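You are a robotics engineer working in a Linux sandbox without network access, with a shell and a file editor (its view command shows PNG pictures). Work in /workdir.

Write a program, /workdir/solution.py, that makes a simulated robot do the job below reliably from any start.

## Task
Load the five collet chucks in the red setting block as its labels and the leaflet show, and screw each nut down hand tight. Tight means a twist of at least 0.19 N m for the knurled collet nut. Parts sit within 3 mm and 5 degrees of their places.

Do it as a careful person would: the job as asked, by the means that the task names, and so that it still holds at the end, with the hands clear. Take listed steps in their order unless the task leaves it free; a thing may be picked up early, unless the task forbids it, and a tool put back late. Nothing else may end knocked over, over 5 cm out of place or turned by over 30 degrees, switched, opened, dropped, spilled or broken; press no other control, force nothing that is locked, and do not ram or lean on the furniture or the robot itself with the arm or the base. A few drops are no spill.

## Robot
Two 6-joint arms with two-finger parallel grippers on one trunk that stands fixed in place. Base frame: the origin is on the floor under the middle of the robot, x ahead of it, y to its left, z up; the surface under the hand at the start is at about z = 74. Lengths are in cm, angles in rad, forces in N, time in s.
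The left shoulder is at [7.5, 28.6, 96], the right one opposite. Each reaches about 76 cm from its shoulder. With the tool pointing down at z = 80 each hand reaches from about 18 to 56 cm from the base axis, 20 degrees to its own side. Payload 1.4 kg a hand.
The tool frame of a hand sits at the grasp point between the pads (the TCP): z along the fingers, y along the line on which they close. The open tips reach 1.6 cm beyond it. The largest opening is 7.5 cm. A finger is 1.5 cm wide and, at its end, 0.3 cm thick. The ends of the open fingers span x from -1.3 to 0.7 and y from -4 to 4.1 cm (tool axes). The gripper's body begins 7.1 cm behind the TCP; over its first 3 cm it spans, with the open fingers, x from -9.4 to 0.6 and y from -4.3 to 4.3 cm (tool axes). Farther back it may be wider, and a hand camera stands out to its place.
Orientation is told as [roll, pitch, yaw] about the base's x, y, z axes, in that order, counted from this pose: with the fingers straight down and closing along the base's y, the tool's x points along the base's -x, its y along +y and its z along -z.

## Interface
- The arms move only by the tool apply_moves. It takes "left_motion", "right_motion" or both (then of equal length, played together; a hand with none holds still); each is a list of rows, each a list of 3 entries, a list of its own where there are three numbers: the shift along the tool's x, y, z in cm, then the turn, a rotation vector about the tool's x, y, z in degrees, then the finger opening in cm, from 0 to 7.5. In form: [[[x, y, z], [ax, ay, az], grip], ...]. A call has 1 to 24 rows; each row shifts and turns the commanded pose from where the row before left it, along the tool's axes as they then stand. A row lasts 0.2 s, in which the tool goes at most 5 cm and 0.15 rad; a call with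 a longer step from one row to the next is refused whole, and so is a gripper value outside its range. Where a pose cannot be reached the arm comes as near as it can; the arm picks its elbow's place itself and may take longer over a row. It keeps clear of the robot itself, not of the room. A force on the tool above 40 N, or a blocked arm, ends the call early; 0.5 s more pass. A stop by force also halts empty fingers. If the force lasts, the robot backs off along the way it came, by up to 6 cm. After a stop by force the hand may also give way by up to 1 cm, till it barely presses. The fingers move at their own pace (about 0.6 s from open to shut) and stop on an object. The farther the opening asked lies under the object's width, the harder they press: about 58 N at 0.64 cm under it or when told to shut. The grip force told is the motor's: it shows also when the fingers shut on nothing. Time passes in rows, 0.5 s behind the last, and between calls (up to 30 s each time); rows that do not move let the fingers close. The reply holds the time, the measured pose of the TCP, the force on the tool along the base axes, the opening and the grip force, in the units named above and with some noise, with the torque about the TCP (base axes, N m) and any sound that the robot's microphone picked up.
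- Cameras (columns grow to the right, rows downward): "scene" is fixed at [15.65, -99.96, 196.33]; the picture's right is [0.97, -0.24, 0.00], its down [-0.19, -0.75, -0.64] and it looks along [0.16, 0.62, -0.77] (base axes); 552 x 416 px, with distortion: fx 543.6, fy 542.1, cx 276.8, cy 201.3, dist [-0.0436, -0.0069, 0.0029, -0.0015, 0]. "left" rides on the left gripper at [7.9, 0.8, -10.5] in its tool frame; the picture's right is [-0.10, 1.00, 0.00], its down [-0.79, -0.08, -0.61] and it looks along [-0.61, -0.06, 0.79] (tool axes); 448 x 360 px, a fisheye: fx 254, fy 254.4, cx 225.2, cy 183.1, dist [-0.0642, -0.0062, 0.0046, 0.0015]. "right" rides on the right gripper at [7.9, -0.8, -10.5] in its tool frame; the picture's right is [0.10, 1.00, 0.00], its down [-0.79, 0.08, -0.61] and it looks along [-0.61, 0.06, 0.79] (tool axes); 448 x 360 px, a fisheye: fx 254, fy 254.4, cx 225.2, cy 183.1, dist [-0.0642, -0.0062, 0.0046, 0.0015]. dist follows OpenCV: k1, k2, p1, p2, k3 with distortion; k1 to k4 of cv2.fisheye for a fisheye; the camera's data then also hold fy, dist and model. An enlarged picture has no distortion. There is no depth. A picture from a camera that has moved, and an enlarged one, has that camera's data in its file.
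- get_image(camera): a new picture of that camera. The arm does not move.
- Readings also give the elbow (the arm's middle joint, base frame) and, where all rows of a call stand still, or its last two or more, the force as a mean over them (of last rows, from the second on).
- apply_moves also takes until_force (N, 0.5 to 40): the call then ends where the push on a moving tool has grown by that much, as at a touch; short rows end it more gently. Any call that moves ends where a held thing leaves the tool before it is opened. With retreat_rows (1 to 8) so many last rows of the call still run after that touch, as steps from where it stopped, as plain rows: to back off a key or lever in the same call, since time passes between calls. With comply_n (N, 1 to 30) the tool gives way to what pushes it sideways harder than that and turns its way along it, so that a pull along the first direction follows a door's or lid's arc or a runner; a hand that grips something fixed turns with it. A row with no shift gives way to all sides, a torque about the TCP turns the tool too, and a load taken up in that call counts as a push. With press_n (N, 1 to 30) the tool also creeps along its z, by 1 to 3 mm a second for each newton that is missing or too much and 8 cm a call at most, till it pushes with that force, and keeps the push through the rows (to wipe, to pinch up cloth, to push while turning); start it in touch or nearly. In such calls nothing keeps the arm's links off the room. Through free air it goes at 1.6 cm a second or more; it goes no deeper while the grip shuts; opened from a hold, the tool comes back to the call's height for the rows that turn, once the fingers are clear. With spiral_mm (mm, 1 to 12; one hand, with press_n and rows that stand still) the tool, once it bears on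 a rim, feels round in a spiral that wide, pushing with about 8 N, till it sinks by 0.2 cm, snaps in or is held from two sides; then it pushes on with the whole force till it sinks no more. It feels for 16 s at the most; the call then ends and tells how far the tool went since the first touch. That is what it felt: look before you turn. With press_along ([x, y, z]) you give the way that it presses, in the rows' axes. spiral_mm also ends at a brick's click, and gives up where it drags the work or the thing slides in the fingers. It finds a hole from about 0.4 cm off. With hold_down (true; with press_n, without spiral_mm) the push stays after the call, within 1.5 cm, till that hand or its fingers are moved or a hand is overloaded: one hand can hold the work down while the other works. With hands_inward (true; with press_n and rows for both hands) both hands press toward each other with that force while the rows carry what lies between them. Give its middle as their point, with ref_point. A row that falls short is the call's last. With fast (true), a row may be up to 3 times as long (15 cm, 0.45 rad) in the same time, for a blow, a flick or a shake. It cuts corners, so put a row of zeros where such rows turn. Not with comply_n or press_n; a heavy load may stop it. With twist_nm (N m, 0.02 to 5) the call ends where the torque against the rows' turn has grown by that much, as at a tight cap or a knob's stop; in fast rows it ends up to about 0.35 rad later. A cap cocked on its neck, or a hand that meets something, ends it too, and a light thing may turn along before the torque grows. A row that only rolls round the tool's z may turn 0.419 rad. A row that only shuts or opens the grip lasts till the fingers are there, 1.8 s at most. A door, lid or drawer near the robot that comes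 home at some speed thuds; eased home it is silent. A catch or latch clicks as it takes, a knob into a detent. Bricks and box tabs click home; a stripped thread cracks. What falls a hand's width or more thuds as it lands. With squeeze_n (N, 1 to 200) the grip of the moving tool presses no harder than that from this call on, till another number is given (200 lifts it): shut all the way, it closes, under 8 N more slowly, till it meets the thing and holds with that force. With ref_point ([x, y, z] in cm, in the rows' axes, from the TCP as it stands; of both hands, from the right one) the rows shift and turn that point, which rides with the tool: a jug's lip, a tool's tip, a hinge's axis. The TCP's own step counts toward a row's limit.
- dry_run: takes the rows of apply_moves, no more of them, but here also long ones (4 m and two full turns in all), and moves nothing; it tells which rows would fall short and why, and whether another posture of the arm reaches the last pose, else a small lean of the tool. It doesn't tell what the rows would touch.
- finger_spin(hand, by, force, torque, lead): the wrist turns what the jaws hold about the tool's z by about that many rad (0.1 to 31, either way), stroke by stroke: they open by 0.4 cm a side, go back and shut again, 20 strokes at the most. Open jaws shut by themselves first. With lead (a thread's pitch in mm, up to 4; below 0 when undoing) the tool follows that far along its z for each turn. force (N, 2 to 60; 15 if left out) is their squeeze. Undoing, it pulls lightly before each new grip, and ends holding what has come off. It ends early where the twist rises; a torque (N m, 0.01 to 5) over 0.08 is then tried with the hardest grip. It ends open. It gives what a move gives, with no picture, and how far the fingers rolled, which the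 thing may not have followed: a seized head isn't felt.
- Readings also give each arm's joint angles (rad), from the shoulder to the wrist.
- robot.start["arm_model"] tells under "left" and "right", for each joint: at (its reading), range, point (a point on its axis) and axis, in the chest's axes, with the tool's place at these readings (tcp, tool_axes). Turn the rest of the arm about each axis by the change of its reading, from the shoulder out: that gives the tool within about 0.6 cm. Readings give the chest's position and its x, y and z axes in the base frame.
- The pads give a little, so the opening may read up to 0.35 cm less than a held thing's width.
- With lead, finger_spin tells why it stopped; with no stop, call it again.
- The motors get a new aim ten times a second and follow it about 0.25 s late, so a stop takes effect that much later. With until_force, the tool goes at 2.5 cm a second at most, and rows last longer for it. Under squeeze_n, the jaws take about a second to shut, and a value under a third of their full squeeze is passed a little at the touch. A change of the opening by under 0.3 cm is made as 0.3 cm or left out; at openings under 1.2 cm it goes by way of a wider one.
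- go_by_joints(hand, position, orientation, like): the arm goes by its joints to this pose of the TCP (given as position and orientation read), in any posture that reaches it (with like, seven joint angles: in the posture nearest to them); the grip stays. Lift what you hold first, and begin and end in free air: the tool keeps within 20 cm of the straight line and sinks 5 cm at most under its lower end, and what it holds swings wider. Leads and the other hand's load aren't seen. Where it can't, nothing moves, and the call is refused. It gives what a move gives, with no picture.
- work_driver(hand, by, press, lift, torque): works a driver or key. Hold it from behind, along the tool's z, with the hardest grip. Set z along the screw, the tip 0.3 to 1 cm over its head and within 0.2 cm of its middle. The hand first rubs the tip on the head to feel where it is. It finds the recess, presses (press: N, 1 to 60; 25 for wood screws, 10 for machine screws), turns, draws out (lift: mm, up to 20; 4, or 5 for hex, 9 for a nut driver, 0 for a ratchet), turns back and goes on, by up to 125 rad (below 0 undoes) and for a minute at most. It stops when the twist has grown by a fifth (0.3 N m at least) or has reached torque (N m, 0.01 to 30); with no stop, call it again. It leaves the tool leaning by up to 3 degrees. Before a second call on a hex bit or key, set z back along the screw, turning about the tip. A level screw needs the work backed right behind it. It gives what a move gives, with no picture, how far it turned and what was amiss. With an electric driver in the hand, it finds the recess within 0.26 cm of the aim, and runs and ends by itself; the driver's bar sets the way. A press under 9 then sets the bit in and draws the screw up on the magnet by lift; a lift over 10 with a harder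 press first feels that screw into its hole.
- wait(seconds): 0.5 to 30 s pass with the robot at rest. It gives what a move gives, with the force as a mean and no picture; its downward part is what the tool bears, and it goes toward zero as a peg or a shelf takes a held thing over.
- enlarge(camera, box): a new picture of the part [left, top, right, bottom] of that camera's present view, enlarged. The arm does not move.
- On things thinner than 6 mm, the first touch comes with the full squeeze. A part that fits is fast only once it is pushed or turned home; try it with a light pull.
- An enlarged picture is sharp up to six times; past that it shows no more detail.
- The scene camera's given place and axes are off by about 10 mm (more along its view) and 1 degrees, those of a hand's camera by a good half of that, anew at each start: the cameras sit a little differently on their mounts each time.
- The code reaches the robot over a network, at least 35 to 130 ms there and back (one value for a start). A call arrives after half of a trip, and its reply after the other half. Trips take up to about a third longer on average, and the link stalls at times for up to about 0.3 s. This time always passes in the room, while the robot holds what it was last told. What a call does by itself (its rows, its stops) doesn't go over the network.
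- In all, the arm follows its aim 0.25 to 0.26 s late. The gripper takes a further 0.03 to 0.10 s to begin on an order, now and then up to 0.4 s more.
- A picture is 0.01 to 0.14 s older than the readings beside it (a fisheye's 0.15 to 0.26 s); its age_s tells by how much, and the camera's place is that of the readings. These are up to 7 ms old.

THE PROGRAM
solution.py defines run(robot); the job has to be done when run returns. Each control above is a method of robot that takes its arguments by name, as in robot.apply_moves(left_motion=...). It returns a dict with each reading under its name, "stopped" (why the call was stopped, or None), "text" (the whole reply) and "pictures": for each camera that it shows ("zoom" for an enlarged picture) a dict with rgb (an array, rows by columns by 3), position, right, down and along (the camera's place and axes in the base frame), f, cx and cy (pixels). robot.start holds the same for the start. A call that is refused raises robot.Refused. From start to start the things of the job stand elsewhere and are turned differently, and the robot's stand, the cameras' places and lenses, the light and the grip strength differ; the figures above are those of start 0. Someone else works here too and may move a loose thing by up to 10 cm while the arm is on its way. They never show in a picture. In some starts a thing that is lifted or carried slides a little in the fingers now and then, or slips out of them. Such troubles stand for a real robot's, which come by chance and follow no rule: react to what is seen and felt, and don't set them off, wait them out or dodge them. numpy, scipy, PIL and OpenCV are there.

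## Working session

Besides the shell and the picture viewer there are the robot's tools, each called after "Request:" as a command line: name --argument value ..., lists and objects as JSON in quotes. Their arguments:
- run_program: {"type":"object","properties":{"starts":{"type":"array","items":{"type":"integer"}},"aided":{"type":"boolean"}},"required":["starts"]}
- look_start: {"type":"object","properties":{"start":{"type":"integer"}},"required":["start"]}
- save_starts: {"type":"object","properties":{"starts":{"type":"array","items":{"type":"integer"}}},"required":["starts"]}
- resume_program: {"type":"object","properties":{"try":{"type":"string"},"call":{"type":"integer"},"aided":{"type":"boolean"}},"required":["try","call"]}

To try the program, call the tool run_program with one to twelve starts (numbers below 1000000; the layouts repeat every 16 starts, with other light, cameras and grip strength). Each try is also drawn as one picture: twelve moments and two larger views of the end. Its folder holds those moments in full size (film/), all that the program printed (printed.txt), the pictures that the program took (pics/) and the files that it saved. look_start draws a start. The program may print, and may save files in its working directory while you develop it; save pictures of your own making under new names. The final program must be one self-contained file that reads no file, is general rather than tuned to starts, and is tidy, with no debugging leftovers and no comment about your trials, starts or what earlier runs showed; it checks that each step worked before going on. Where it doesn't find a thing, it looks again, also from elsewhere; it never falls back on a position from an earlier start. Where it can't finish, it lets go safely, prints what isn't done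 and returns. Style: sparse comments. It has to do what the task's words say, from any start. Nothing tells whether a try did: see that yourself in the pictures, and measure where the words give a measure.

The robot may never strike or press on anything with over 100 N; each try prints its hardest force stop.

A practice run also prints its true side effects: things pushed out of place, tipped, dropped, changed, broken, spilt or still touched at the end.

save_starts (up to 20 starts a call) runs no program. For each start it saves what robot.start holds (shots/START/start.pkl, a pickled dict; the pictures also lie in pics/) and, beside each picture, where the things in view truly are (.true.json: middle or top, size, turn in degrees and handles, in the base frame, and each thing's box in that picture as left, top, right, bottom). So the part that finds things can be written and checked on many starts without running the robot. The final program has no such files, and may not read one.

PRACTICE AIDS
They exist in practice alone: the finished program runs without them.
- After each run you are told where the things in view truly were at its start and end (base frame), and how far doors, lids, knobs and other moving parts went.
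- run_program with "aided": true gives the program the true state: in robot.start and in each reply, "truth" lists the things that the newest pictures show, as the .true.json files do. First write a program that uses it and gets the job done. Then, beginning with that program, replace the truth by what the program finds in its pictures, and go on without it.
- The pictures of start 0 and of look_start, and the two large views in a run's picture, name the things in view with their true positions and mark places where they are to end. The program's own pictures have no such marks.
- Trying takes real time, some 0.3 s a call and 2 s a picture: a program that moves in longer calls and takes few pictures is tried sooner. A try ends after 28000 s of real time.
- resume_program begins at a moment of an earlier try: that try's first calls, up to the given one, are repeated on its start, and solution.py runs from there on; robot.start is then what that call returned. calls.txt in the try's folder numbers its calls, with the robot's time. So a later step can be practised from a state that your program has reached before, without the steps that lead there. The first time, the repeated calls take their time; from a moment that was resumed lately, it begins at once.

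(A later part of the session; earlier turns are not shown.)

```bash
cd /workdir/dev && cat src/70_handle.py
```

```text
# ---------------------------------------------------------------- picking up, putting in and turning

HOVER, PAD_GIVE, TWIST = 0.45, 0.135, 0.35
WITHIN = {"chuck": 0.3, "collet": 0.13, "cutter": 0.08, "nut": 0.11}


def ring(centre, radius, heights):
    return np.vstack([centre + radius * about(Z, np.arange(6) * np.pi / 3)[..., 0] + height * Z for height in heights])


def lined_up(arm, goal):
    """The tool's pose that puts the held part's foot and axis where the goal has them."""
    lean = turn_between(arm.load.axis, goal[:3, 2])
    tool = swung(arm.tool, lean, arm.load.foot) if norm(turn_vector(lean)) > 0.015 else arm.tool
    return shifted(tool, goal[:3, 3] - arm.load.foot)


def best_fit(part, poses, views, free, reach, **options):
    """Fits a part from each of these poses and keeps the best."""
    trials, options["blockers"] = [part.at(pose) for pose in poses], [t for t in options["blockers"] if t is not part]
    for trial in trials:
        trial.rating = fit(trial, views, free, reach, **options)
    best = max(trials, key=lambda trial: trial.rating)
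    part.pose = best.pose
    return best.rating


def refit(part, likely, others, views, free, reach, enough, **options):
    """Fits a part from its likely poses; if too few edges are met, other poses get their chance."""
    met = best_fit(part, likely, views, free, reach, **options)
    if met < enough:
        first, better = part.pose, best_fit(part, others, views, free, 0.7, **options)
        part.pose, met = (part.pose, better) if better > met + 0.04 else (first, met)
    return met


class Handler(Hands):
    def __init__(self, robot):
        super().__init__(robot)
        self.bench, self.hints, self.whim = None, [], 0.0

    def planner(self):
        return Planner(self.arms, self.resting(), self.bench, self.whim)

    def lose(self, part):
        """Forgets where a part is, but keeps the place to look at first."""
        self.hints.append(np.r_[part.middle[:2], BENCH + 2])
        self.things.remove(part)

    def near(self, move, later=()):
        """Brings the open hand near to its grip and takes a picture of the part."""
        tool, move.arm.grip = move.part.pose @ move.grip, move.width + SPARE
        self.go(move.arm, backed(tool, BACK), [tool, *later])
        return self.look_at(move.arm, move.part.corners, 1.5)

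    def recheck(self, part, view, shift, reach):
        """Fits a resting part to a picture; gives the share of its edges that were met."""
        poses = [part.pose]
        if part.kind == "chuck" and not part.upright:
            poses += [pose for pose in chuck_rests(part.middle, heading(part.axis)) if pose[:3, 2] @ part.axis < 0.995]
        around = [shifted(part.pose, by) for radius in (0.5, 1.2) for by in ring(0, radius, [0])]
        return refit(part, poses, around, [view], freedom(part, shift, shift / 6), reach, 0.6, blockers=self.resting() + [TRUNK])

    def line_up(self, arm, tool):
        """Brings the open fingers to just short of a part."""
        if norm(gap(backed(tool, 3.2), arm.tool)[:3]) > 0.25:
            self.settle(arm, backed(tool, 3.2), 0.2, 0.3)

    def close_in(self, arm, tool):
        self.line_up(arm, tool)
        self.settle(arm, backed(tool, 1.2), 0.3, 0.2, 2)
        self.settle(arm, tool, 0.14, 0.1, 2)
        off = gap(tool, arm.tool)[:3]
        if off[2] < -0.5 or norm(off) > 1.0:
            self.slide(arm, backed(arm.tool, BACK), 0.3, fresh=True)
            raise Trouble("the fingers do not get round the part")

    def let_go(self, arm, width):
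        """Takes the strain off the arm, opens the hand and backs away."""
        self.slide(arm, arm.tool, weight=0.0, fresh=True)
        self.set_grip(arm, width)
        arm.load = None
        self.slide(arm, backed(arm.tool, BACK), 0.3)

    def verify(self, move, view, lift):
        """Makes sure from close by that a part is where and what it was taken for; gives how far it was off."""
        part, before, blockers = move.part, move.part.at(move.part.pose), self.resting(move.part) + [TRUNK]
        if len(Probes(part, view, part.middle, blockers, 220).uv) < 30:
            return 0.0
        met = self.recheck(part, view, 0.25, 0.7)
        self.note("pregrasp", [view], [part], met, part.foot - before.foot)
        if met < 0.45 or norm(part.middle - before.middle) > 1.8:
            self.lose(part)
            raise Trouble(f"the {part.kind} is not where it was")
        if part.kind == "collet" and not ring_agrees(part, view, blockers):
            raise MixUp(part)
        tools, widths = (part.pose @ move.grip)[None], np.array([move.width])
        if norm(part.foot - before.foot) > 0.6 and tool_costs(move.arm, tools, widths, lift, blockers, -0.5) >= NEVER:
            raise Trouble(f"the {part.kind} needs another grip")
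        return norm(part.middle - before.middle)

    def grasp(self, move):
        """Shuts the fingers on a part and works out how it sits in them."""
        arm, part, square = move.arm, move.part, min(move.width, 2 * move.part.shape.radius)
        self.set_grip(arm, 0, squeeze_n=200)
        self.note("closed", [], [], arm.width, move.width, gap(part.pose @ move.grip, arm.tool))
        if not square - 0.5 < arm.width < move.width + 0.25:
            self.let_go(arm, max(move.width, arm.width) + SPARE)
            self.lose(part)
            raise Trouble(f"the {part.kind} is not between the fingers")
        if part.kind == "cutter" and abs(arm.width + PAD_GIVE - square) > 0.085 and self.whim < 1:
            self.let_go(arm, move.width + SPARE)
            raise MixUp(part)
        hold, arm.slant = inverse(arm.tool) @ part.pose, abs(move.grip[2, 1])
        centre = carry(hold, [move.height * Z])[0]
        askew = np.clip((arm.width + 0.1 - square) / (move.width - square), 0, 1) if move.width > square + 0.05 else 0
        hold = swung(hold, turn_between(hold[:3, 2], unit(hold[:3, 2] * [1, askew, 1])), centre)
        arm.hold = arm.first_hold = shifted(hold, -centre[1] * Y)
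        arm.load, arm.pivot, arm.lever = part, centre * [1, 0, 1], carry(arm.hold, [CHUCK_CENTRE * Z])[0]

    def pick(self, move):
        arm, part = move.arm, move.part
        lift = lift_for(part, self.resting(part))
        self.verify(move, self.near(move, [shifted(part.pose @ move.grip, lift * Z)]), lift)
        for _ in range(3):
            self.line_up(arm, part.pose @ move.grip)
            if self.verify(move, self.look_at(arm, part.corners, 1.5), lift) < 0.35:
                break
        holder = next((t for t in self.things if t.kind in ("rack", "stand") and t.distance(part.point(0, 0, 1)) < 0), None)
        if holder:
            part.origin = Seat(part.pose, holder, holder.bounds[1][2] - part.foot[2], 0.5)
        elif lift <= 2:
            part.origin = Seat(part.pose)
        self.close_in(arm, part.pose @ move.grip)
        self.grasp(move)
        if part.kind == "chuck":
            self.slide(arm, shifted(arm.tool, 0.2 * Z), weight=CHUCK_WEIGHT)
        self.slide(arm, shifted(arm.tool, lift * Z), 0.3)

    def check_hold(self, arm, views, reach, enough=0.55):
        """Fits the held part to pictures, as it may have slid or swung in the fingers."""
        part, start, axes, pivot = arm.load, arm.load.pose, arm.tool[:3, :3], carry(arm.tool, [arm.pivot])[0]
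        free = leeway((0.25, 0.1, 0.25), (0.012 + arm.slant / 2, 0.05), 0.012, axes)
        swings = (0, -0.15, 0.15, -0.3, 0.3) + (-0.45, 0.45, -0.65, 0.65) * (part.kind == "chuck")
        others = [shifted(swung(start, about(axes[:, 1], swing), pivot), -slid * Z) for swing in swings for slid in (0, 0.8, 1.6)]
        met = refit(part, [start], others, views, free, reach, enough, blockers=self.things, centre=pivot)
        self.note("hold", views, [part], met, part.foot - start[:3, 3], np.degrees(gap(start, part.pose)[3:]))
        part.pose = part.pose if met > 0.3 else start
        arm.hold = inverse(arm.tool) @ part.pose
        arm.lever = carry(arm.hold, [CHUCK_CENTRE * Z])[0]

    def way_in(self, arm, seat):
        """The cost of putting the held part in a seat, the tool's pose there and the height from which it comes down."""
        hold = arm.first_hold if arm.load.kind == "chuck" and not seat.holder else arm.hold
        table, things, lift = (inverse(hold)[None], np.array([arm.width])), self.resting() + [TRUNK], seat.mouth - seat.drop + HIGH_HOVER
        costs = grip_costs(arm, seat.pose(seat.drop), table, lift, things, True)[0]
        if costs.min() >= NEVER:
            costs = 5 + grip_costs(arm, seat.pose(seat.drop + 0.4), table, lift - 1.4, things, True)[0]
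        low = seat.pose(seat.drop) @ SPINS[costs.argmin()] @ inverse(hold)
        return costs.min(), low, lift + max(BENCH - (low @ arm.hold)[2, 3], 0)

    def bring(self, arm, seat):
        """Carries the held part to above a seat; the other hand's camera comes to watch."""
        part, (cost, low, lift) = arm.load, self.way_in(arm, seat)
        if cost >= NEVER:
            raise Trouble(f"the {part.kind} cannot be put there in this grip")
        later = [low, backed(low, BACK)]
        self.go(arm, shifted(low, lift * Z), later)
        if seat.holder:
            spots = ring(seat.pose(seat.mouth)[:3, 3], part.shape.radius * (part.kind != "chuck") + 0.3, (0.2, 1.4))
            keep_off = [thing for tool in later for thing in arm_things(arm, arm.inverse(tool)[0])]
            self.watch(self.other(arm), spots, [arm.camera()[:3, 3]], keep_off, steep=0.45)

    def steer(self, arm, goal, within, tries, speed=0.15):
        """Brings the held part to a pose by the readings, pushing only lightly; gives how far it stays above."""
        for _ in range(tries):
            self.slide(arm, lined_up(arm, goal), speed)
            off = arm.load.foot - goal[:3, 3]
            if norm(off[:2]) < within and abs(off[2]) < 0.2:
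                break
        self.note("steer", [], [], _, off, np.degrees(turn_vector(turn_between(arm.load.axis, goal[:3, 2]))))
        return off[2]

    def aim(self, arm, guide, goal):
        """Lines the held part up above the thing that it is to meet, as both cameras see them."""
        part, within = arm.load, WITHIN[arm.load.kind]
        for attempt in range(5):
            spots = [part.foot, part.point(0, 0, min(part.shape.length, 8)), goal[:3, 3] - 2.5 * Z]
            views = [self.look_at(eye, spots, part.shape.radius + 0.8) for eye in self.arms]
            known = fit(guide, views, leeway(0), 0.45, 0.25, self.things)
            self.note("guide", views, [guide], known)
            self.check_hold(arm, views, 0.3 if attempt else 0.7)
            off = part.foot - goal[:3, 3]
            if norm(off[:2]) < within * (1 + 0.1 * attempt) and abs(off[2]) < 0.3 and part.axis @ goal[:3, 2] > 0.9995:
                return
            self.steer(arm, goal, 0.8 * within, 3)

    def enter(self, arm, seat, guide):
        for _ in range(4):
            self.aim(arm, guide, seat.pose(seat.mouth + HOVER))
            if self.steer(arm, seat.pose(seat.mouth - 0.6), 1.0, 2) < 0.35:
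                return
            self.slide(arm, lined_up(arm, seat.pose(seat.mouth + 1.5)), fresh=True)
        raise Trouble(f"the {arm.load.kind} does not go in")

    def put(self, arm, seat, guide=None):
        """Puts the held part into its seat or down on the bench, and lets go."""
        part = arm.load
        self.bring(arm, seat)
        if part.kind == "chuck" and not seat.holder:
            # The bench swings a drooping chuck back to how it was taken.
            arm.hold, part.pose = arm.first_hold, arm.tool @ arm.first_hold
        elif part.kind == "chuck" or not seat.holder:
            self.check_hold(arm, [self.look_at(eye, part.corners, 2.5) for eye in (self.arms if seat.holder else [arm])], 0.7, 0.65)
            if part.axis @ seat.place[:3, 2] < 0.99:
                self.bring(arm, seat)
        if seat.holder:
            self.enter(arm, seat, guide or seat.holder)
        else:
            self.steer(arm, seat.pose(0.6), 0.5, 2, 0.25)
        if guide:
            self.steer(arm, seat.pose(0.8), 0.2, 1, 0.25)
            self.aim(arm, seat.holder, seat.pose(0.6))
        elif part.foot[2] > seat.pose(seat.drop + 1.5)[2, 3]:
            self.steer(arm, seat.pose(seat.drop + 0.7), 0.2, 1, 0.25)
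        self.steer(arm, seat.pose(seat.drop - 0.1), 1.0, 2)
        self.let_go(arm, arm.width + SPARE + 0.1)
        part.pose = seat.pose()

    def locate(self, part, seat, heights):
        """Looks at a part on its holder with both cameras; gives its height above the seat, or None if it is not there."""
        for again in range(3):
            views = [self.look_at(arm, part.at(seat.pose()).corners, 1.5) for arm in self.arms]
            known = fit(seat.holder, views, leeway(0), 0.45, 0.25, self.things)
            met = best_fit(part, [seat.pose(h) for h in heights], views, leeway((0.08, 0.08, 0.15), 0.012), 0.4, blockers=self.things)
            height = part.foot[2] - seat.place[2, 3]
            self.note("locate", views, [part, seat.holder], known, met, part.foot - seat.place[:3, 3], part.axis)
            part.pose = seat.pose(height)
            if met > 0.42:
                return height
            if again < 2:
                arm = self.arms[again]
                self.watch(arm, ring(part.middle, part.shape.radius + 0.3, (0.5, 1.5)), [view.eye for view in views], steep=0.5)
        return None

    def surround(self, part, angle, holder):
        """Brings an open hand round a seated part so that it can turn it; gives the arm, the axis' foot and a stroke's angle."""
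        move, stroke = self.planner().turn(part, angle)
        if move.cost >= NEVER:
            raise Trouble(f"no hand can turn the {part.kind}")
        tool = part.pose @ move.grip
        view = self.near(move, [swung(tool, about(Z, t * stroke), part.foot) for t in (0.25, 0.5, 0.75, 1)])
        eye = view.eye.copy()
        known = fit(holder, [view], leeway(0), 0.45, 0.25, self.things)
        error = (view.eye - eye) * (known > 0.4)
        self.note("surround", [view], [holder, part], move.arm, move.cost, np.degrees(stroke), known, error)
        self.close_in(move.arm, shifted(tool, -error))
        return move.arm, part.foot - error, stroke

    def twist(self, arm, foot, angle, speed, sink=0.0):
        """One stroke about an upright axis; gives how far it went and whether the torque stopped it."""
        start = arm.tool
        way = [shifted(swung(start, about(Z, t * angle), foot), -t * sink * Z) for t in np.linspace(0, 1, 15)[1:]]
        stopped = self.drive({arm: arm.inverse(np.array(way))[0]}, speed, twist_nm=TWIST)
        turned = wrap(turn_vector(arm.tool[:3, :3] @ start[:3, :3].T)[2] - angle / 2) + angle / 2
        self.note("twist", [], [], arm.width, np.degrees(angle), np.degrees(turned), arm.tool[2, 3] - start[2, 3], *self.feel(arm), stopped)
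        if stopped and "torque" not in stopped:
            raise Trouble(stopped)
        return turned, bool(stopped)
```

Request:
run_program --starts '[62,63,64,65,69,72,75,67,73,66,68,71]'

```text
start 62: the program ran to its end; ended at 2417 s after 1528 calls; force stops 0; side effects: none; picture: runs/022_start62/film.png
truly, at the start (base frame, cm): collet chuck middle [37.6, 37.0, 81.0], turned -90.0 degrees; red collet middle [39.4, -30.3, 75.8], turned 52.0 degrees; gold twist drill middle [53.2, -29.2, 79.0], turned -88.0 degrees; collet chuck middle [45.5, 47.5, 75.9], turned -107.0 degrees; yellow collet middle [39.3, -5.5, 75.8], turned -7.0 degrees; silver slot drill middle [53.7, -41.2, 78.0], turned -88.0 degrees; collet chuck middle [35.5, 6.9, 76.2], turned -128.0 degrees; green collet middle [46.8, -4.3, 75.8], turned 106.0 degrees; grey reamer middle [53.6, -37.2, 79.6], turned -88.0 degrees; collet chuck middle [33.2, 15.2, 76.2], turned -94.0 degrees; blue collet middle [58.7, -23.1, 75.8], turned -20.0 degrees; black spot drill middle [53.1, -25.2, 78.4], turned -88.0 degrees; collet chuck middle [49.2, 14.8, 76.2], turned -37.0 degrees; white collet middle [47.4, -14.0, 75.8], turned 72.0 degrees; purple end mill middle [53.4, -33.2, 78.5], turned -88.0 degrees; knurled collet nut middle [42.0, -12.2, 75.1], turned 146.0 degrees
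truly, at the end (base frame, cm): collet chuck middle [56.0, 12.8, 81.0], turned 89.0 degrees; red collet middle [56.0, 12.9, 86.8], turned 56.0 degrees; gold twist drill middle [56.0, 12.9, 89.6], turned 176.0 degrees; collet chuck middle [56.0, 6.4, 81.0], turned 89.0 degrees; yellow collet middle [56.1, 6.5, 86.8], turned -1.0 degrees; silver slot drill middle [56.1, 6.4, 88.6], turned -151.0 degrees; collet chuck middle [56.0, -6.4, 81.0], turned -92.0 degrees; green collet middle [56.0, 0.0, 86.8], turned 21.0 degrees; grey reamer middle [56.0, 0.0, 90.2], turned -94.0 degrees; collet chuck middle [56.0, 0.0, 81.0], turned 90.0 degrees; blue collet middle [56.0, -6.4, 86.8], turned -24.0 degrees; black spot drill middle [56.0, -6.4, 89.0], turned -24.0 degrees; collet chuck middle [56.0, -12.8, 81.0], turned 89.0 degrees; white collet middle [56.1, -12.8, 86.8], turned 154.0 degrees; purple end mill middle [56.1, -12.8, 89.1], turned -26.0 degrees; knurled collet nut middle [56.0, 12.8, 87.6], turned 145.0 degrees
All five chucks are loaded and tight.

start 63: the program ran to its end; ended at 1791 s after 1391 calls; force stops 0; side effects: none; picture: runs/022_start63/film.png
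truly, at the start (base frame, cm): collet chuck middle [57.5, 26.9, 75.9], turned 176.0 degrees; red collet middle [35.6, -30.3, 75.8], turned 48.0 degrees; gold twist drill middle [55.4, -29.8, 79.0], turned -93.0 degrees; collet chuck middle [34.3, 45.0, 76.0], turned 153.0 degrees; yellow collet middle [30.8, -16.5, 75.8], turned 138.0 degrees; silver slot drill middle [54.9, -41.8, 78.0], turned -93.0 degrees; collet chuck middle [37.7, -0.5, 76.2], turned 151.0 degrees; green collet middle [50.4, -12.0, 75.8], turned 147.0 degrees; grey reamer middle [55.1, -37.8, 79.6], turned -93.0 degrees; collet chuck middle [40.5, 14.6, 76.2], turned 58.0 degrees; blue collet middle [44.5, -43.3, 75.8], turned -15.0 degrees; black spot drill middle [55.6, -25.8, 78.4], turned -93.0 degrees; collet chuck middle [49.3, 11.3, 76.2], turned -17.0 degrees; white collet middle [44.6, -47.6, 75.8], turned 165.0 degrees; purple end mill middle [55.2, -33.8, 78.5], turned -93.0 degrees; knurled collet nut middle [36.9, -15.4, 75.1], turned -84.0 degrees
truly, at the end (base frame, cm): collet chuck middle [56.0, 12.7, 81.7], turned 87.0 degrees; red collet middle [55.6, 12.3, 87.5], turned -123.0 degrees; gold twist drill middle [46.3, -1.9, 74.3], turned -62.0 degrees; collet chuck middle [56.0, 0.0, 81.0], turned 91.0 degrees; yellow collet middle [56.0, 6.3, 86.8], turned -115.0 degrees; silver slot drill middle [56.0, 6.4, 88.6], turned -141.0 degrees; collet chuck middle [56.0, -6.4, 81.0], turned 90.0 degrees; green collet middle [56.1, 0.0, 86.8], turned 150.0 degrees; grey reamer middle [56.1, 0.0, 90.2], turned 1.0 degrees; collet chuck middle [56.0, 6.4, 81.0], turned 90.0 degrees; blue collet middle [56.0, -6.4, 86.8], turned -86.0 degrees; black spot drill middle [56.0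, -6.4, 89.0], turned -86.0 degrees; collet chuck middle [56.0, -12.8, 81.0], turned 90.0 degrees; white collet middle [56.0, -12.8, 86.8], turned -177.0 degrees; purple end mill middle [56.0, -12.8, 89.1], turned -27.0 degrees; knurled collet nut middle [36.9, -15.4, 75.1], turned -84.0 degrees
Stopped: no hand can take the cutter
Not done: cutter for 6 mm, nut for 6 mm, nut for 8 mm, nut for 9 mm, nut for 10 mm, nut for 12 mm

start 64: the program ran to its end; ended at 1158 s after 851 calls; force stops 1, the hardest at 40 N; side effects: none; picture: runs/022_start64/film.png
truly, at the start (base frame, cm): collet chuck middle [26.6, 31.9, 75.9], turned -30.0 degrees; red collet middle [63.2, -41.4, 75.8], turned 23.0 degrees; gold twist drill middle [47.3, -37.4, 79.0], turned -86.0 degrees; collet chuck middle [41.9, 37.4, 76.2], turned -117.0 degrees; yellow collet middle [57.3, -30.6, 74.9], turned 61.0 degrees; silver slot drill middle [48.1, -49.3, 78.0], turned -86.0 degrees; collet chuck middle [42.7, 0.8, 76.2], turned -44.0 degrees; green collet middle [56.8, -38.1, 75.8], turned -51.0 degrees; grey reamer middle [47.9, -45.3, 79.6], turned -86.0 degrees; collet chuck middle [28.1, -1.7, 75.9], turned 134.0 degrees; blue collet middle [29.9, -43.1, 75.8], turned -128.0 degrees; black spot drill middle [47.0, -33.4, 78.4], turned -86.0 degrees; collet chuck middle [57.0, 24.5, 75.9], turned 113.0 degrees; white collet middle [39.8, -7.7, 75.8], turned -10.0 degrees; purple end mill middle [47.6, -41.4, 78.5], turned -86.0 degrees; knurled collet nut middle [61.3, -29.7, 75.1], turned -138.0 degrees
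truly, at the end (base frame, cm): collet chuck middle [51.0, 2.9, 81.0], turned -89.0 degrees; red collet middle [51.0, 2.9, 86.8], turned 71.0 degrees; gold twist drill middle [51.0, 2.9, 89.6], turned -76.0 degrees; collet chuck middle [51.0, -3.5, 81.0], turned -90.0 degrees; yellow collet middle [51.0, -3.6, 86.8], turned 7.0 degrees; silver slot drill middle [50.0, -4.9, 87.4], turned -59.0 degrees; collet chuck middle [51.0, -10.0, 81.0], turned -92.0 degrees; green collet middle [51.0, -10.0, 86.8], turned -53.0 degrees; grey reamer middle [51.0, -10.0, 90.2], turned -23.0 degrees; collet chuck middle [51.0, -22.8, 81.0], turned -91.0 degrees; blue collet middle [51.1, -16.4, 86.8], turned -81.0 degrees; black spot drill middle [51.1, -16.4, 89.0], turned 166.0 degrees; collet chuck middle [51.0, -16.4, 81.0], turned 90.0 degrees; white collet middle [50.9, -22.8, 86.8], turned -152.0 degrees; purple end mill middle [50.9, -22.8, 89.1], turned -36.0 degrees; knurled collet nut middle [61.3, -29.7, 75.1], turned -138.0 degrees
Stopped: no hand can take the cutter
Not done: cutter for 8 mm, nut for 6 mm, nut for 8 mm, nut for 9 mm, nut for 10 mm, nut for 12 mm

start 65: the program ran to its end; ended at 2397 s after 1492 calls; force stops 0; side effects: none; picture: runs/022_start65/film.png
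truly, at the start (base frame, cm): collet chuck middle [40.3, 26.1, 75.9], turned 63.0 degrees; red collet middle [62.5, -8.8, 75.8], turned 78.0 degrees; gold twist drill middle [50.5, -19.2, 79.0], turned -101.0 degrees; collet chuck middle [32.7, 33.1, 81.0], turned -13.0 degrees; yellow collet middle [45.3, -23.5, 75.0], turned -90.0 degrees; silver slot drill middle [48.2, -31.0, 78.0], turned -101.0 degrees; collet chuck middle [26.4, 20.1, 76.2], turned -147.0 degrees; green collet middle [60.6, -3.5, 75.8], turned -149.0 degrees; grey reamer middle [49.0, -27.0, 79.6], turned -101.0 degrees; collet chuck middle [38.2, 59.5, 76.2], turned -86.0 degrees; blue collet middle [34.0, -7.9, 75.8], turned -33.0 degrees; black spot drill middle [51.3, -15.3, 78.4], turned -101.0 degrees; collet chuck middle [52.2, 38.2, 76.2], turned 8.0 degrees; white collet middle [26.7, -18.7, 75.8], turned 159.0 degrees; purple end mill middle [49.8, -23.1, 78.5], turned -101.0 degrees; knurled collet nut middle [37.3, 16.2, 75.1], turned 150.0 degrees
truly, at the end (base frame, cm): collet chuck middle [51.0, 16.4, 81.0], turned -91.0 degrees; gold twist drill middle [51.0, 22.8, 89.6], turned -97.0 degrees; collet chuck middle [51.0, 22.8, 81.0], turned -91.0 degrees; yellow collet middle [51.0, 16.4, 86.8], turned -151.0 degrees; silver slot drill middle [51.0, 16.4, 88.6], turned -122.0 degrees; collet chuck middle [51.0, -2.8, 81.0], turned 89.0 degrees; green collet middle [51.0, 10.0, 86.8], turned 152.0 degrees; grey reamer middle [51.0, 10.0, 90.2], turned -59.0 degrees; collet chuck middle [51.0, 10.1, 81.0], turned 90.0 degrees; blue collet middle [51.0, 3.6, 86.8], turned -110.0 degrees; black spot drill middle [51.0, 3.6, 89.0], turned -80.0 degrees; collet chuck middle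 [51.0, 3.6, 81.0], turned 89.0 degrees; white collet middle [50.9, -2.8, 86.8], turned 119.0 degrees; purple end mill middle [50.9, -2.8, 89.1], turned -16.0 degrees; knurled collet nut middle [51.0, 3.6, 87.6], turned 68.0 degrees; knurled collet nut middle [51.0, 16.4, 87.6], turned -179.0 degrees
All five chucks are loaded and tight.

start 69: the program ran to its end; ended at 2367 s after 1487 calls; force stops 0; side effects: none; picture: runs/022_start69/film.png
truly, at the start (base frame, cm): collet chuck middle [53.8, 40.3, 75.9], turned -64.0 degrees; red collet middle [64.3, -0.5, 75.8], turned 102.0 degrees; gold twist drill middle [64.3, -25.1, 79.0], turned -103.0 degrees; collet chuck middle [38.2, 5.3, 76.2], turned 57.0 degrees; yellow collet middle [34.7, -31.6, 75.8], turned -101.0 degrees; silver slot drill middle [61.6, -36.8, 78.0], turned -103.0 degrees; collet chuck middle [63.3, 32.7, 76.2], turned 154.0 degrees; green collet middle [37.1, -14.1, 75.8], turned 124.0 degrees; grey reamer middle [62.5, -32.9, 79.6], turned -103.0 degrees; collet chuck middle [50.0, 8.3, 76.2], turned -10.0 degrees; blue collet middle [41.7, -22.2, 75.0], turned -90.0 degrees; black spot drill middle [65.2, -21.2, 78.4], turned -103.0 degrees; collet chuck middle [36.5, 16.6, 75.9], turned -75.0 degrees; white collet middle [46.8, 2.0, 75.8], turned -75.0 degrees; purple end mill middle [63.4, -29.0, 78.5], turned -103.0 degrees; knurled collet nut middle [43.6, -5.7, 75.1], turned -163.0 degrees
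truly, at the end (base frame, cm): collet chuck middle [56.0, 12.9, 81.0], turned -91.0 degrees; red collet middle [56.0, 12.9, 86.8], turned 92.0 degrees; gold twist drill middle [56.0, 12.8, 89.6], turned -118.0 degrees; collet chuck middle [56.0, -6.4, 81.0], turned 89.0 degrees; yellow collet middle [56.0, 6.4, 86.8], turned -143.0 degrees; silver slot drill middle [56.0, 6.4, 88.6], turned -173.0 degrees; collet chuck middle [56.0, 0.0, 81.0], turned 89.0 degrees; green collet middle [56.0, 0.0, 86.8], turned 76.0 degrees; grey reamer middle [56.0, 0.0, 90.2], turned -100.0 degrees; collet chuck middle [56.0, -12.8, 81.0], turned 89.0 degrees; blue collet middle [56.0, -6.4, 86.8], turned 36.0 degrees; black spot drill middle [56.0, -6.4, 89.0], turned -114.0 degrees; collet chuck middle [56.0, 6.4, 81.0], turned 89.0 degrees; white collet middle [56.0, -12.8, 86.8], turned 44.0 degrees; purple end mill middle [56.0, -12.8, 89.1], turned -106.0 degrees; knurled collet nut middle [56.0, 12.9, 87.6], turned -163.0 degrees
All five chucks are loaded and tight.

start 72: the program ran to its end; ended at 681 s after 396 calls; force stops 0; side effects: none; picture: runs/022_start72/film.png
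truly, at the start (base frame, cm): collet chuck middle [31.1, 41.1, 75.9], turned 15.0 degrees; red collet middle [50.1, -4.7, 74.9], turned 58.0 degrees; gold twist drill middle [56.8, -21.7, 79.0], turned -65.0 degrees; collet chuck middle [38.1, 20.7, 76.3], turned -58.0 degrees; yellow collet middle [42.8, 2.3, 75.8], turned 56.0 degrees; silver slot drill middle [61.7, -32.6, 78.0], turned -65.0 degrees; collet chuck middle [59.4, 31.5, 76.2], turned 94.0 degrees; green collet middle [45.9, -3.9, 75.8], turned -157.0 degrees; grey reamer middle [60.1, -29.0, 79.6], turned -65.0 degrees; collet chuck middle [62.0, 51.3, 75.9], turned 6.0 degrees; blue collet middle [45.2, -39.6, 75.8], turned -101.0 degrees; black spot drill middle [55.1, -18.1, 78.4], turned -65.0 degrees; collet chuck middle [54.8, 40.6, 75.9], turned -43.0 degrees; white collet middle [47.1, 1.1, 75.8], turned -168.0 degrees; purple end mill middle [58.4, -25.4, 78.5], turned -65.0 degrees; knurled collet nut middle [43.4, 24.0, 75.1], turned 79.0 degrees
truly, at the end (base frame, cm): collet chuck middle [31.1, 41.1, 75.9], turned 15.0 degrees; red collet middle [50.1, -4.7, 74.9], turned 58.0 degrees; gold twist drill middle [56.8, -21.7, 79.0], turned -65.0 degrees; collet chuck middle [38.1, 20.7, 76.3], turned -58.0 degrees; yellow collet middle [42.8, 2.3, 75.8], turned 56.0 degrees; silver slot drill middle [61.7, -32.6, 78.0], turned -65.0 degrees; collet chuck middle [59.4, 31.5, 76.2], turned 94.0 degrees; green collet middle [45.9, -3.9, 75.8], turned -157.0 degrees; grey reamer middle [60.1, -29.0, 79.6], turned -65.0 degrees; collet chuck middle [62.0, 51.3, 75.9], turned 6.0 degrees; blue collet middle [45.2, -39.6, 75.8], turned -101.0 degrees; black spot drill middle [55.1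, -18.1, 78.4], turned -65.0 degrees; collet chuck middle [54.8, 40.6, 75.9], turned -43.0 degrees; white collet middle [47.1, 1.1, 75.8], turned -168.0 degrees; purple end mill middle [58.4, -25.4, 78.5], turned -65.0 degrees; knurled collet nut middle [43.4, 24.0, 75.1], turned 79.0 degrees
Stopped: a chuck is not to be found
Not done: chuck for 6 mm, chuck for 8 mm, chuck for 9 mm, chuck for 10 mm, chuck for 12 mm, collet for 6 mm, collet for 8 mm, collet for 9 mm, collet for 10 mm, collet for 12 mm, cutter for 6 mm, cutter for 8 mm, cutter for 9 mm, cutter for 10 mm, cutter for 12 mm, nut for 6 mm, nut for 8 mm, nut for 9 mm, nut for 10 mm, nut for 12 mm

start 75: the program ran to its end; ended at 2083 s after 1218 calls; force stops 0; side effects: none; picture: runs/022_start75/film.png
truly, at the start (base frame, cm): collet chuck middle [34.5, 40.5, 75.9], turned 124.0 degrees; red collet middle [16.3, -53.4, 75.8], turned 113.0 degrees; gold twist drill middle [37.2, -41.3, 79.0], turned -85.0 degrees; collet chuck middle [42.9, 24.4, 76.2], turned -78.0 degrees; yellow collet middle [45.5, -39.5, 75.8], turned -18.0 degrees; silver slot drill middle [38.3, -53.2, 78.0], turned -85.0 degrees; collet chuck middle [41.9, 11.9, 76.2], turned 147.0 degrees; green collet middle [24.3, -20.9, 75.8], turned -153.0 degrees; grey reamer middle [37.9, -49.2, 79.6], turned -85.0 degrees; collet chuck middle [25.3, 4.1, 75.9], turned 77.0 degrees; black spot drill middle [36.8, -37.3, 78.4], turned -85.0 degrees; collet chuck middle [34.8, 12.4, 76.2], turned -163.0 degrees; white collet middle [39.2, -32.5, 74.9], turned 178.0 degrees; purple end mill middle [37.6, -45.2, 78.5], turned -85.0 degrees; knurled collet nut middle [33.0, -9.1, 75.1], turned -64.0 degrees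; knurled collet nut middle [48.6, -11.9, 75.1], turned 48.0 degrees
truly, at the end (base frame, cm): collet chuck middle [41.0, -3.6, 81.0], turned 89.0 degrees; red collet middle [41.0, 2.8, 86.8], turned -129.0 degrees; gold twist drill middle [41.0, 2.8, 89.6], turned -69.0 degrees; collet chuck middle [41.0, 2.8, 81.0], turned -91.0 degrees; yellow collet middle [41.0, -3.6, 86.8], turned -138.0 degrees; silver slot drill middle [41.0, -3.6, 88.6], turned -17.0 degrees; collet chuck middle [41.0, -16.4, 81.0], turned 89.0 degrees; green collet middle [41.0, -10.0, 86.8], turned -60.0 degrees; grey reamer middle [41.0, -10.0, 90.2], turned -67.0 degrees; collet chuck middle [41.0, -22.8, 81.0], turned 89.0 degrees; blue collet middle [41.0, -16.4, 86.8], turned -166.0 degrees; black spot drill middle [41.0, -16.4, 89.0], turned -65.0 degrees; collet chuck middle [41.0, -10.0, 81.0], turned -91.0 degrees; white collet middle [40.9, -22.8, 86.8], turned 127.0 degrees; purple end mill middle [40.9, -22.8, 89.1], turned -82.0 degrees; knurled collet nut middle [41.0, 2.8, 87.6], turned 175.0 degrees
All five chucks are loaded and tight.

start 67: the program ran to its end; ended at 2793 s after 1899 calls; force stops 0; side effects: tc rack was pushed out of place; picture: runs/022_start67/film.png
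truly, at the start (base frame, cm): collet chuck middle [26.7, 31.7, 76.0], turned -135.0 degrees; red collet middle [38.2, -12.6, 75.8], turned -85.0 degrees; gold twist drill middle [49.3, -35.2, 79.0], turned -83.0 degrees; collet chuck middle [52.7, 25.1, 76.2], turned -159.0 degrees; yellow collet middle [51.0, -60.1, 75.8], turned -54.0 degrees; silver slot drill middle [50.8, -47.1, 78.0], turned -83.0 degrees; collet chuck middle [45.0, 8.5, 76.2], turned 1.0 degrees; green collet middle [33.0, -45.8, 75.8], turned 70.0 degrees; grey reamer middle [50.3, -43.1, 79.6], turned -83.0 degrees; collet chuck middle [49.8, 42.7, 76.0], turned 80.0 degrees; blue collet middle [43.5, -10.2, 75.8], turned 174.0 degrees; black spot drill middle [48.8, -31.2, 78.4], turned -83.0 degrees; collet chuck middle [39.0, -2.8, 76.2], turned 90.0 degrees; white collet middle [28.1, -38.9, 75.8], turned -102.0 degrees; purple end mill middle [49.8, -39.2, 78.5], turned -83.0 degrees; knurled collet nut middle [38.1, 1.6, 75.1], turned 79.0 degrees
truly, at the end (base frame, cm): collet chuck middle [51.0, -11.5, 81.7], turned -93.0 degrees; red collet middle [51.0, 7.8, 86.8], turned -86.0 degrees; gold twist drill middle [49.3, -35.2, 79.0], turned -83.0 degrees; collet chuck middle [51.0, 1.4, 81.0], turned 88.0 degrees; yellow collet middle [51.0, 1.4, 86.8], turned -54.0 degrees; silver slot drill middle [50.8, -47.1, 78.0], turned -83.0 degrees; collet chuck middle [51.0, -17.8, 81.0], turned 90.0 degrees; green collet middle [51.0, -5.0, 86.8], turned 130.0 degrees; grey reamer middle [50.3, -43.1, 79.6], turned -83.0 degrees; collet chuck middle [51.0, 7.8, 81.0], turned -90.0 degrees; blue collet middle [50.6, -11.9, 87.5], turned -5.0 degrees; black spot drill middle [48.8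, -31.2, 78.4], turned -83.0 degrees; collet chuck middle [51.0, -5.0, 81.0], turned 91.0 degrees; white collet middle [51.0, -17.8, 86.8], turned -65.0 degrees; purple end mill middle [49.8, -39.2, 78.5], turned -83.0 degrees; knurled collet nut middle [38.1, 1.6, 75.1], turned 79.0 degrees
Stopped: a collet is not to be found
Not done: collet for 10 mm, cutter for 6 mm, cutter for 8 mm, cutter for 9 mm, cutter for 10 mm, cutter for 12 mm, nut for 6 mm, nut for 8 mm, nut for 9 mm, nut for 10 mm, nut for 12 mm

start 73: the program ran to its end; ended at 2545 s after 1605 calls; force stops 0; side effects: none; picture: runs/022_start73/film.png
truly, at the start (base frame, cm): collet chuck middle [44.0, 7.3, 75.9], turned -42.0 degrees; red collet middle [54.1, -22.6, 76.8], turned 28.0 degrees; gold twist drill middle [57.7, -33.0, 79.0], turned -82.0 degrees; collet chuck middle [32.9, 9.5, 76.2], turned 56.0 degrees; yellow collet middle [36.4, -27.7, 75.8], turned 126.0 degrees; silver slot drill middle [59.3, -44.9, 78.0], turned -82.0 degrees; collet chuck middle [47.5, -15.2, 76.2], turned 166.0 degrees; green collet middle [36.3, -5.5, 75.8], turned -54.0 degrees; grey reamer middle [58.8, -40.9, 79.6], turned -82.0 degrees; collet chuck middle [50.1, 17.1, 76.0], turned 11.0 degrees; blue collet middle [56.8, -51.9, 75.8], turned 70.0 degrees; black spot drill middle [57.1, -29.0, 78.4], turned -82.0 degrees; collet chuck middle [42.3, 0.1, 76.3], turned 134.0 degrees; white collet middle [33.3, -9.6, 75.8], turned 7.0 degrees; purple end mill middle [58.2, -36.9, 78.5], turned -82.0 degrees; knurled collet nut middle [65.7, -23.4, 75.1], turned -111.0 degrees
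truly, at the end (base frame, cm): collet chuck middle [56.0, 1.4, 81.0], turned -91.0 degrees; gold twist drill middle [56.0, 7.8, 89.6], turned -111.0 degrees; collet chuck middle [56.0, -5.0, 81.0], turned 89.0 degrees; yellow collet middle [56.1, 1.4, 86.8], turned 119.0 degrees; silver slot drill middle [56.1, 1.4, 88.6], turned -4.0 degrees; collet chuck middle [56.0, -17.8, 81.0], turned 89.0 degrees; green collet middle [56.0, -5.0, 86.8], turned 0.0 degrees; grey reamer middle [56.0, -5.0, 90.2], turned -57.0 degrees; collet chuck middle [56.0, -11.4, 81.0], turned 89.0 degrees; blue collet middle [56.0, -11.4, 86.8], turned 59.0 degrees; black spot drill middle [56.0, -11.4, 89.0], turned -62.0 degrees; collet chuck middle [56.0, 7.8, 81.0], turned -91.0 degrees; white collet middle [56.0, -17.8, 86.8], turned 149.0 degrees; purple end mill middle [56.0, -17.8, 89.1], turned -30.0 degrees; knurled collet nut middle [56.0, -5.0, 87.6], turned -180.0 degrees; knurled collet nut middle [56.0, 7.8, 87.6], turned -118.0 degrees
All five chucks are loaded and tight.

start 66: the program ran to its end; ended at 2666 s after 1724 calls; force stops 0; side effects: none; picture: runs/022_start66/film.png
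truly, at the start (base frame, cm): collet chuck middle [32.7, 13.2, 75.9], turned 29.0 degrees; red collet middle [40.0, -41.4, 75.8], turned 147.0 degrees; gold twist drill middle [55.1, -32.9, 79.0], turned -96.0 degrees; collet chuck middle [53.9, 46.0, 76.2], turned -139.0 degrees; yellow collet middle [41.2, -9.5, 75.8], turned 38.0 degrees; silver slot drill middle [53.9, -44.8, 78.0], turned -96.0 degrees; collet chuck middle [38.2, -0.7, 76.2], turned 51.0 degrees; green collet middle [58.1, -23.4, 75.8], turned -38.0 degrees; grey reamer middle [54.3, -40.8, 79.6], turned -96.0 degrees; collet chuck middle [57.8, 27.8, 76.2], turned 80.0 degrees; blue collet middle [35.3, -36.8, 75.8], turned 50.0 degrees; black spot drill middle [55.5, -28.9, 78.4], turned -96.0 degrees; collet chuck middle [43.9, 17.7, 76.0], turned -70.0 degrees; white collet middle [68.7, -32.0, 75.8], turned -135.0 degrees; purple end mill middle [54.7, -36.9, 78.5], turned -96.0 degrees; knurled collet nut middle [70.6, -8.8, 75.1], turned -5.0 degrees
truly, at the end (base frame, cm): collet chuck middle [56.0, -6.4, 81.0], turned -91.0 degrees; red collet middle [56.0, 12.9, 86.8], turned 36.0 degrees; gold twist drill middle [56.0, 12.8, 89.6], turned -24.0 degrees; collet chuck middle [56.0, 0.0, 81.0], turned 88.0 degrees; yellow collet middle [55.9, 6.5, 86.8], turned 92.0 degrees; silver slot drill middle [55.9, 6.4, 88.6], turned -149.0 degrees; collet chuck middle [56.0, 12.8, 81.0], turned 89.0 degrees; green collet middle [56.1, 0.0, 86.8], turned -36.0 degrees; grey reamer middle [56.0, 0.0, 90.2], turned -96.0 degrees; collet chuck middle [56.0, 6.5, 81.0], turned 90.0 degrees; blue collet middle [56.0, -6.4, 86.8], turned 58.0 degrees; black spot drill middle [56.0, -6.4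, 89.0], turned -91.0 degrees; collet chuck middle [56.0, -12.7, 81.0], turned 90.0 degrees; white collet middle [56.0, -12.7, 86.8], turned -133.0 degrees; purple end mill middle [56.0, -12.7, 89.1], turned -180.0 degrees; knurled collet nut middle [56.0, 0.0, 87.6], turned -35.0 degrees
All five chucks are loaded and tight.

start 68: the program ran to its end; ended at 2620 s after 2056 calls; force stops 0; side effects: none; picture: runs/022_start68/film.png
truly, at the start (base frame, cm): collet chuck middle [50.6, 54.6, 76.0], turned 12.0 degrees; red collet middle [33.5, -15.0, 75.8], turned -39.0 degrees; gold twist drill middle [52.6, -30.2, 79.0], turned -86.0 degrees; collet chuck middle [55.6, 50.2, 76.3], turned 97.0 degrees; yellow collet middle [41.7, -0.6, 75.8], turned -102.0 degrees; silver slot drill middle [53.4, -42.2, 78.0], turned -86.0 degrees; collet chuck middle [50.2, 23.5, 76.2], turned 17.0 degrees; green collet middle [47.2, -0.5, 75.8], turned -164.0 degrees; grey reamer middle [53.2, -38.2, 79.6], turned -86.0 degrees; collet chuck middle [64.3, 30.3, 76.2], turned 33.0 degrees; blue collet middle [35.0, -20.7, 75.8], turned -1.0 degrees; black spot drill middle [52.3, -26.2, 78.4], turned -86.0 degrees; collet chuck middle [46.3, 10.4, 75.9], turned -55.0 degrees; white collet middle [58.4, -52.2, 75.8], turned -146.0 degrees; purple end mill middle [52.9, -34.2, 78.5], turned -86.0 degrees; knurled collet nut middle [42.4, -10.6, 75.1], turned 83.0 degrees
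truly, at the end (base frame, cm): collet chuck middle [56.0, 0.0, 81.0], turned 89.0 degrees; red collet middle [47.4, 52.5, 75.8], turned 155.0 degrees; gold twist drill middle [51.5, -25.5, 79.0], turned -90.0 degrees; collet chuck middle [56.0, 12.7, 81.7], turned -93.0 degrees; yellow collet middle [56.0, 6.4, 86.8], turned -19.0 degrees; silver slot drill middle [51.5, -37.5, 78.0], turned -90.0 degrees; collet chuck middle [56.0, 6.4, 81.0], turned 90.0 degrees; green collet middle [55.9, 0.0, 86.8], turned -162.0 degrees; grey reamer middle [51.6, -33.5, 79.6], turned -94.0 degrees; collet chuck middle [56.0, -12.8, 81.0], turned -89.0 degrees; blue collet middle [56.0, -6.4, 86.8], turned -79.0 degrees; black spot drill middle [51.5, -21.5, 78.4], turned -90.0 degrees; collet chuck middle [56.0, -6.4, 81.0], turned 90.0 degrees; white collet middle [58.4, -52.2, 75.8], turned -146.0 degrees; purple end mill middle [51.5, -29.5, 78.5], turned -90.0 degrees; knurled collet nut middle [42.4, -10.6, 75.1], turned 83.0 degrees
Stopped: the collet does not go in
Not done: collet for 6 mm, collet for 12 mm, cutter for 6 mm, cutter for 8 mm, cutter for 9 mm, cutter for 10 mm, cutter for 12 mm, nut for 6 mm, nut for 8 mm, nut for 9 mm, nut for 10 mm, nut for 12 mm

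start 71: the program ran to its end; ended at 3403 s after 2119 calls; force stops 0; side effects: tc tool3 is still touched; tc nut5 is still touched; picture: runs/022_start71/film.png
truly, at the start (base frame, cm): collet chuck middle [42.6, 39.0, 75.9], turned 90.0 degrees; red collet middle [73.0, -28.5, 75.8], turned 175.0 degrees; gold twist drill middle [53.9, -35.0, 79.0], turned -92.0 degrees; collet chuck middle [45.5, 12.4, 75.9], turned -86.0 degrees; yellow collet middle [34.2, -31.6, 75.8], turned -9.0 degrees; silver slot drill middle [53.6, -47.0, 78.0], turned -92.0 degrees; collet chuck middle [42.8, 1.6, 76.2], turned 63.0 degrees; green collet middle [42.2, -9.4, 75.8], turned 133.0 degrees; grey reamer middle [53.7, -43.0, 79.6], turned -92.0 degrees; collet chuck middle [61.1, 20.1, 76.2], turned 27.0 degrees; blue collet middle [48.2, -55.3, 75.8], turned 2.0 degrees; black spot drill middle [54.0, -31.0, 78.4], turned -92.0 degrees; collet chuck middle [37.8, 10.1, 75.9], turned -122.0 degrees; white collet middle [46.9, -45.6, 76.6], turned 115.0 degrees; purple end mill middle [53.8, -39.0, 78.5], turned -92.0 degrees; knurled collet nut middle [43.4, -19.0, 75.1], turned 136.0 degrees
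truly, at the end (base frame, cm): collet chuck middle [56.0, -11.4, 81.0], turned 89.0 degrees; red collet middle [56.0, 7.8, 86.8], turned -158.0 degrees; gold twist drill middle [56.0, 7.8, 89.6], turned -68.0 degrees; collet chuck middle [56.0, -5.0, 81.0], turned 89.0 degrees; yellow collet middle [56.0, 1.4, 86.8], turned -1.0 degrees; silver slot drill middle [56.0, 1.4, 88.6], turned -1.0 degrees; collet chuck middle [56.0, 7.8, 81.0], turned -92.0 degrees; green collet middle [56.0, -5.0, 86.8], turned 81.0 degrees; grey reamer middle [56.0, -5.0, 90.3], turned -88.0 degrees; collet chuck middle [56.0, -17.8, 81.0], turned 89.0 degrees; blue collet middle [56.0, -11.4, 86.8], turned 48.0 degrees; black spot drill middle [56.0, -11.4, 89.0], turned -51.0 degrees; collet chuck middle [56.0, 1.4, 81.0], turned -91.0 degrees; white collet middle [56.0, -17.8, 86.8], turned 148.0 degrees; purple end mill middle [56.0, -17.8, 89.1], turned -33.0 degrees; knurled collet nut middle [56.0, -11.4, 87.6], turned 27.0 degrees
left
```

```bash
cd /workdir; for s in 62 63 64 65 69 72 75 67 73 66 68 71; do echo "== $s"; grep -E "TROUBLE|Traceback|SOUND" runs/022_start$s/log.txt | cut -c1-160 | head -24; done
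```

```text
== 62
[755 t1007 r1983 c67] TROUBLE the cutter does not go in
[1060 t1571 r3276 c78] TROUBLE stopped in row 20 (left hand): the held thing left the tool; the commanded pose is now the measured one
== 63
[83 t138 r298 c28] TROUBLE stopped in row 24 (left hand): the arm was blocked; the commanded pose is now the measured one
[100 t165 r342 c28] TROUBLE stopped in row 24 (left hand): the arm was blocked; the commanded pose is now the measured one
[136 t232 r455 c29] TROUBLE stopped in row 24 (left hand): the arm was blocked; the commanded pose is now the measured one
[301 t445 r780 c35] TROUBLE the chuck does not drop over the keys
[763 t1014 r1951 c67] TROUBLE the collet does not go in
[780 t1040 r2004 c67] TROUBLE the collet is of another size
[848 t1117 r2192 c70] TROUBLE the collet does not go in
[955 t1220 r2445 c75] TROUBLE the collet does not go in
[1241 t1545 r3294 c92] TROUBLE the cutter is not in its seat
[1387 t1781 r3816 c104] TROUBLE no hand can take the cutter
[1387 t1781 r3817 c104] TROUBLE no hand can take the cutter
[1387 t1781 r3817 c105] TROUBLE no hand can take the cutter
[1387 t1781 r3817 c105] TROUBLE no hand can take the cutter
[1387 t1781 r3818 c105] TROUBLE no hand can take the cutter
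[1387 t1781 r3818 c106] TROUBLE no hand can take the cutter
[1387 t1781 r3819 c106] TROUBLE no hand can take the cutter
[1387 t1781 r3819 c107] TROUBLE no hand can take the cutter
== 64
[151 t256 r515 c33] TROUBLE the chuck cannot be put there in this grip
[328 t541 r975 c46] TROUBLE stopped in row 13 (left hand): the force on the tool passed its limit at 40 N (the readings are from after the stop); the commanded 
[661 t950 r1819 c68] TROUBLE the cutter is not home
[799 t1073 r2161 c75] TROUBLE the cutter is not in its seat
[819 t1104 r2210 c76] TROUBLE the cutter is not between the fingers
[847 t1146 r2280 c80] TROUBLE no hand can take the cutter
[847 t1146 r2280 c81] TROUBLE no hand can take the cutter
[847 t1146 r2281 c81] TROUBLE no hand can take the cutter
[847 t1146 r2282 c82] TROUBLE no hand can take the cutter
[847 t1146 r2282 c82] TROUBLE no hand can take the cutter
[847 t1146 r2283 c83] TROUBLE no hand can take the cutter
== 65
[170 t258 r536 c36] TROUBLE stopped in row 4 (left hand): the held thing left the tool; the commanded pose is now the measured one
[250 t381 r713 c47] TROUBLE the chuck is not where it was
[923 t1328 r2584 c91] TROUBLE stopped in row 8 (left hand): the held thing left the tool; the commanded pose is now the measured one
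== 69
[1350 t2089 r4311 c87] TROUBLE the nut is not where it was
== 72
[89 t153 r303 c37] TROUBLE the chuck is not where it was
[197 t340 r587 c52] TROUBLE a chuck is not to be found
[295 t507 r822 c69] TROUBLE a chuck is not to be found
[392 t670 r1074 c83] TROUBLE a chuck is not to be found
== 75
[440 t655 r1210 c47] TROUBLE stopped in row 1 (right hand): the held thing left the tool; the commanded pose is now the measured one
== 67
[165 t293 r593 c40] TROUBLE out of reach
[166 t297 r598 c40] TROUBLE the chuck cannot be put there in this grip
[320 t517 r917 c45] TROUBLE the chuck does not drop over the keys
[434 t653 r1128 c49] TROUBLE the chuck does not drop over the keys
[548 t791 r1322 c53] TROUBLE the chuck does not drop over the keys
[663 t928 r1550 c56] TROUBLE the chuck does not drop over the keys
[783 t1073 r1838 c60] TROUBLE the chuck does not drop over the keys
[902 t1227 r2096 c63] TROUBLE the chuck does not drop over the keys
[974 t1314 r2249 c67] TROUBLE the chuck is not where it was
[1196 t1619 r2860 c87] TROUBLE the collet does not go in
[1261 t1704 r3081 c92] TROUBLE the collet is not home
[1330 t1794 r3347 c99] TROUBLE the collet is not between the fingers
[1575 t2214 r4046 c117] TROUBLE a collet is not to be found
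[1681 t2403 r4271 c126] TROUBLE a collet is not to be found
[1785 t2593 r4510 c136] TROUBLE the collet is not where it was
[1792 t2608 r4530 c139] TROUBLE the collet is not where it was
[1895 t2780 r4752 c149] TROUBLE a collet is not to be found
== 73
[386 t597 r1106 c67] TROUBLE the collet is not where it was
[514 t745 r1382 c76] TROUBLE stopped in row 5 (right hand): the arm was blocked (hand on something outside); the commanded pose is now the measured one
[1229 t1919 r4099 c100] TROUBLE the nut is not down tight
== 66
[199 t335 r607 c34] TROUBLE stopped in row 24 (left hand): the arm was blocked; the commanded pose is now the measured one
[248 t410 r722 c38] TROUBLE stopped in row 3 (right hand): the arm was blocked; the commanded pose is now the measured one
[598 t841 r1514 c58] TROUBLE the collet does not go in
[1152 t1642 r3433 c80] TROUBLE stopped in row 16 (left hand): the held thing left the tool; the commanded pose is now the measured one
[1564 t2382 r4714 c90] TROUBLE the nut is not down tight
== 68
[98 t172 r343 c34] TROUBLE stopped in row 3 (right hand): the held thing left the tool; the commanded pose is now the measured one
[254 t461 r813 c54] TROUBLE stopped in row 24 (left hand): the arm was blocked; the commanded pose is now the measured one
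[528 t903 r1569 c74] TROUBLE stopped in row 14 (left hand): the held thing left the tool; the commanded pose is now the measured one
[603 t1016 r1786 c82] TROUBLE stopped in row 5 (left hand): the held thing left the tool; the commanded pose is now the measured one
[915 t1406 r2601 c105] TROUBLE the collet does not go in
[982 t1479 r2806 c108] TROUBLE the collet does not go in
[1101 t1596 r3131 c115] TROUBLE the collet does not go in
[1205 t1712 r3571 c123] TROUBLE the collet does not go in
[1313 t1815 r3854 c128] TROUBLE the collet does not go in
[1432 t1949 r4100 c136] TROUBLE the collet does not go in
[1520 t2048 r4315 c144] TROUBLE the collet does not go in
[1592 t2131 r4486 c148] TROUBLE the collet does not go in
[1689 t2234 r4692 c157] TROUBLE the collet does not go in
[1772 t2322 r4868 c162] TROUBLE the collet does not go in
[1824 t2380 r4986 c167] TROUBLE out of reach
[1891 t2443 r5105 c170] TROUBLE the collet does not go in
[1946 t2493 r5201 c173] TROUBLE out of reach
[2044 t2599 r5402 c177] TROUBLE the collet does not go in
== 71
[243 t380 r706 c38] TROUBLE the chuck does not drop over the keys
[360 t536 r935 c41] TROUBLE the chuck does not drop over the keys
[483 t703 r1189 c45] TROUBLE the chuck does not drop over the keys
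[605 t880 r1460 c49] TROUBLE the chuck does not drop over the keys
[722 t1042 r1773 c53] TROUBLE the chuck does not drop over the keys
[840 t1228 r2102 c56] TROUBLE the chuck does not drop over the keys
[2119 t3403 r5958 c111] TROUBLE stopped in row 22 (right hand): the held thing left the tool; the commanded pose is now the measured one
```

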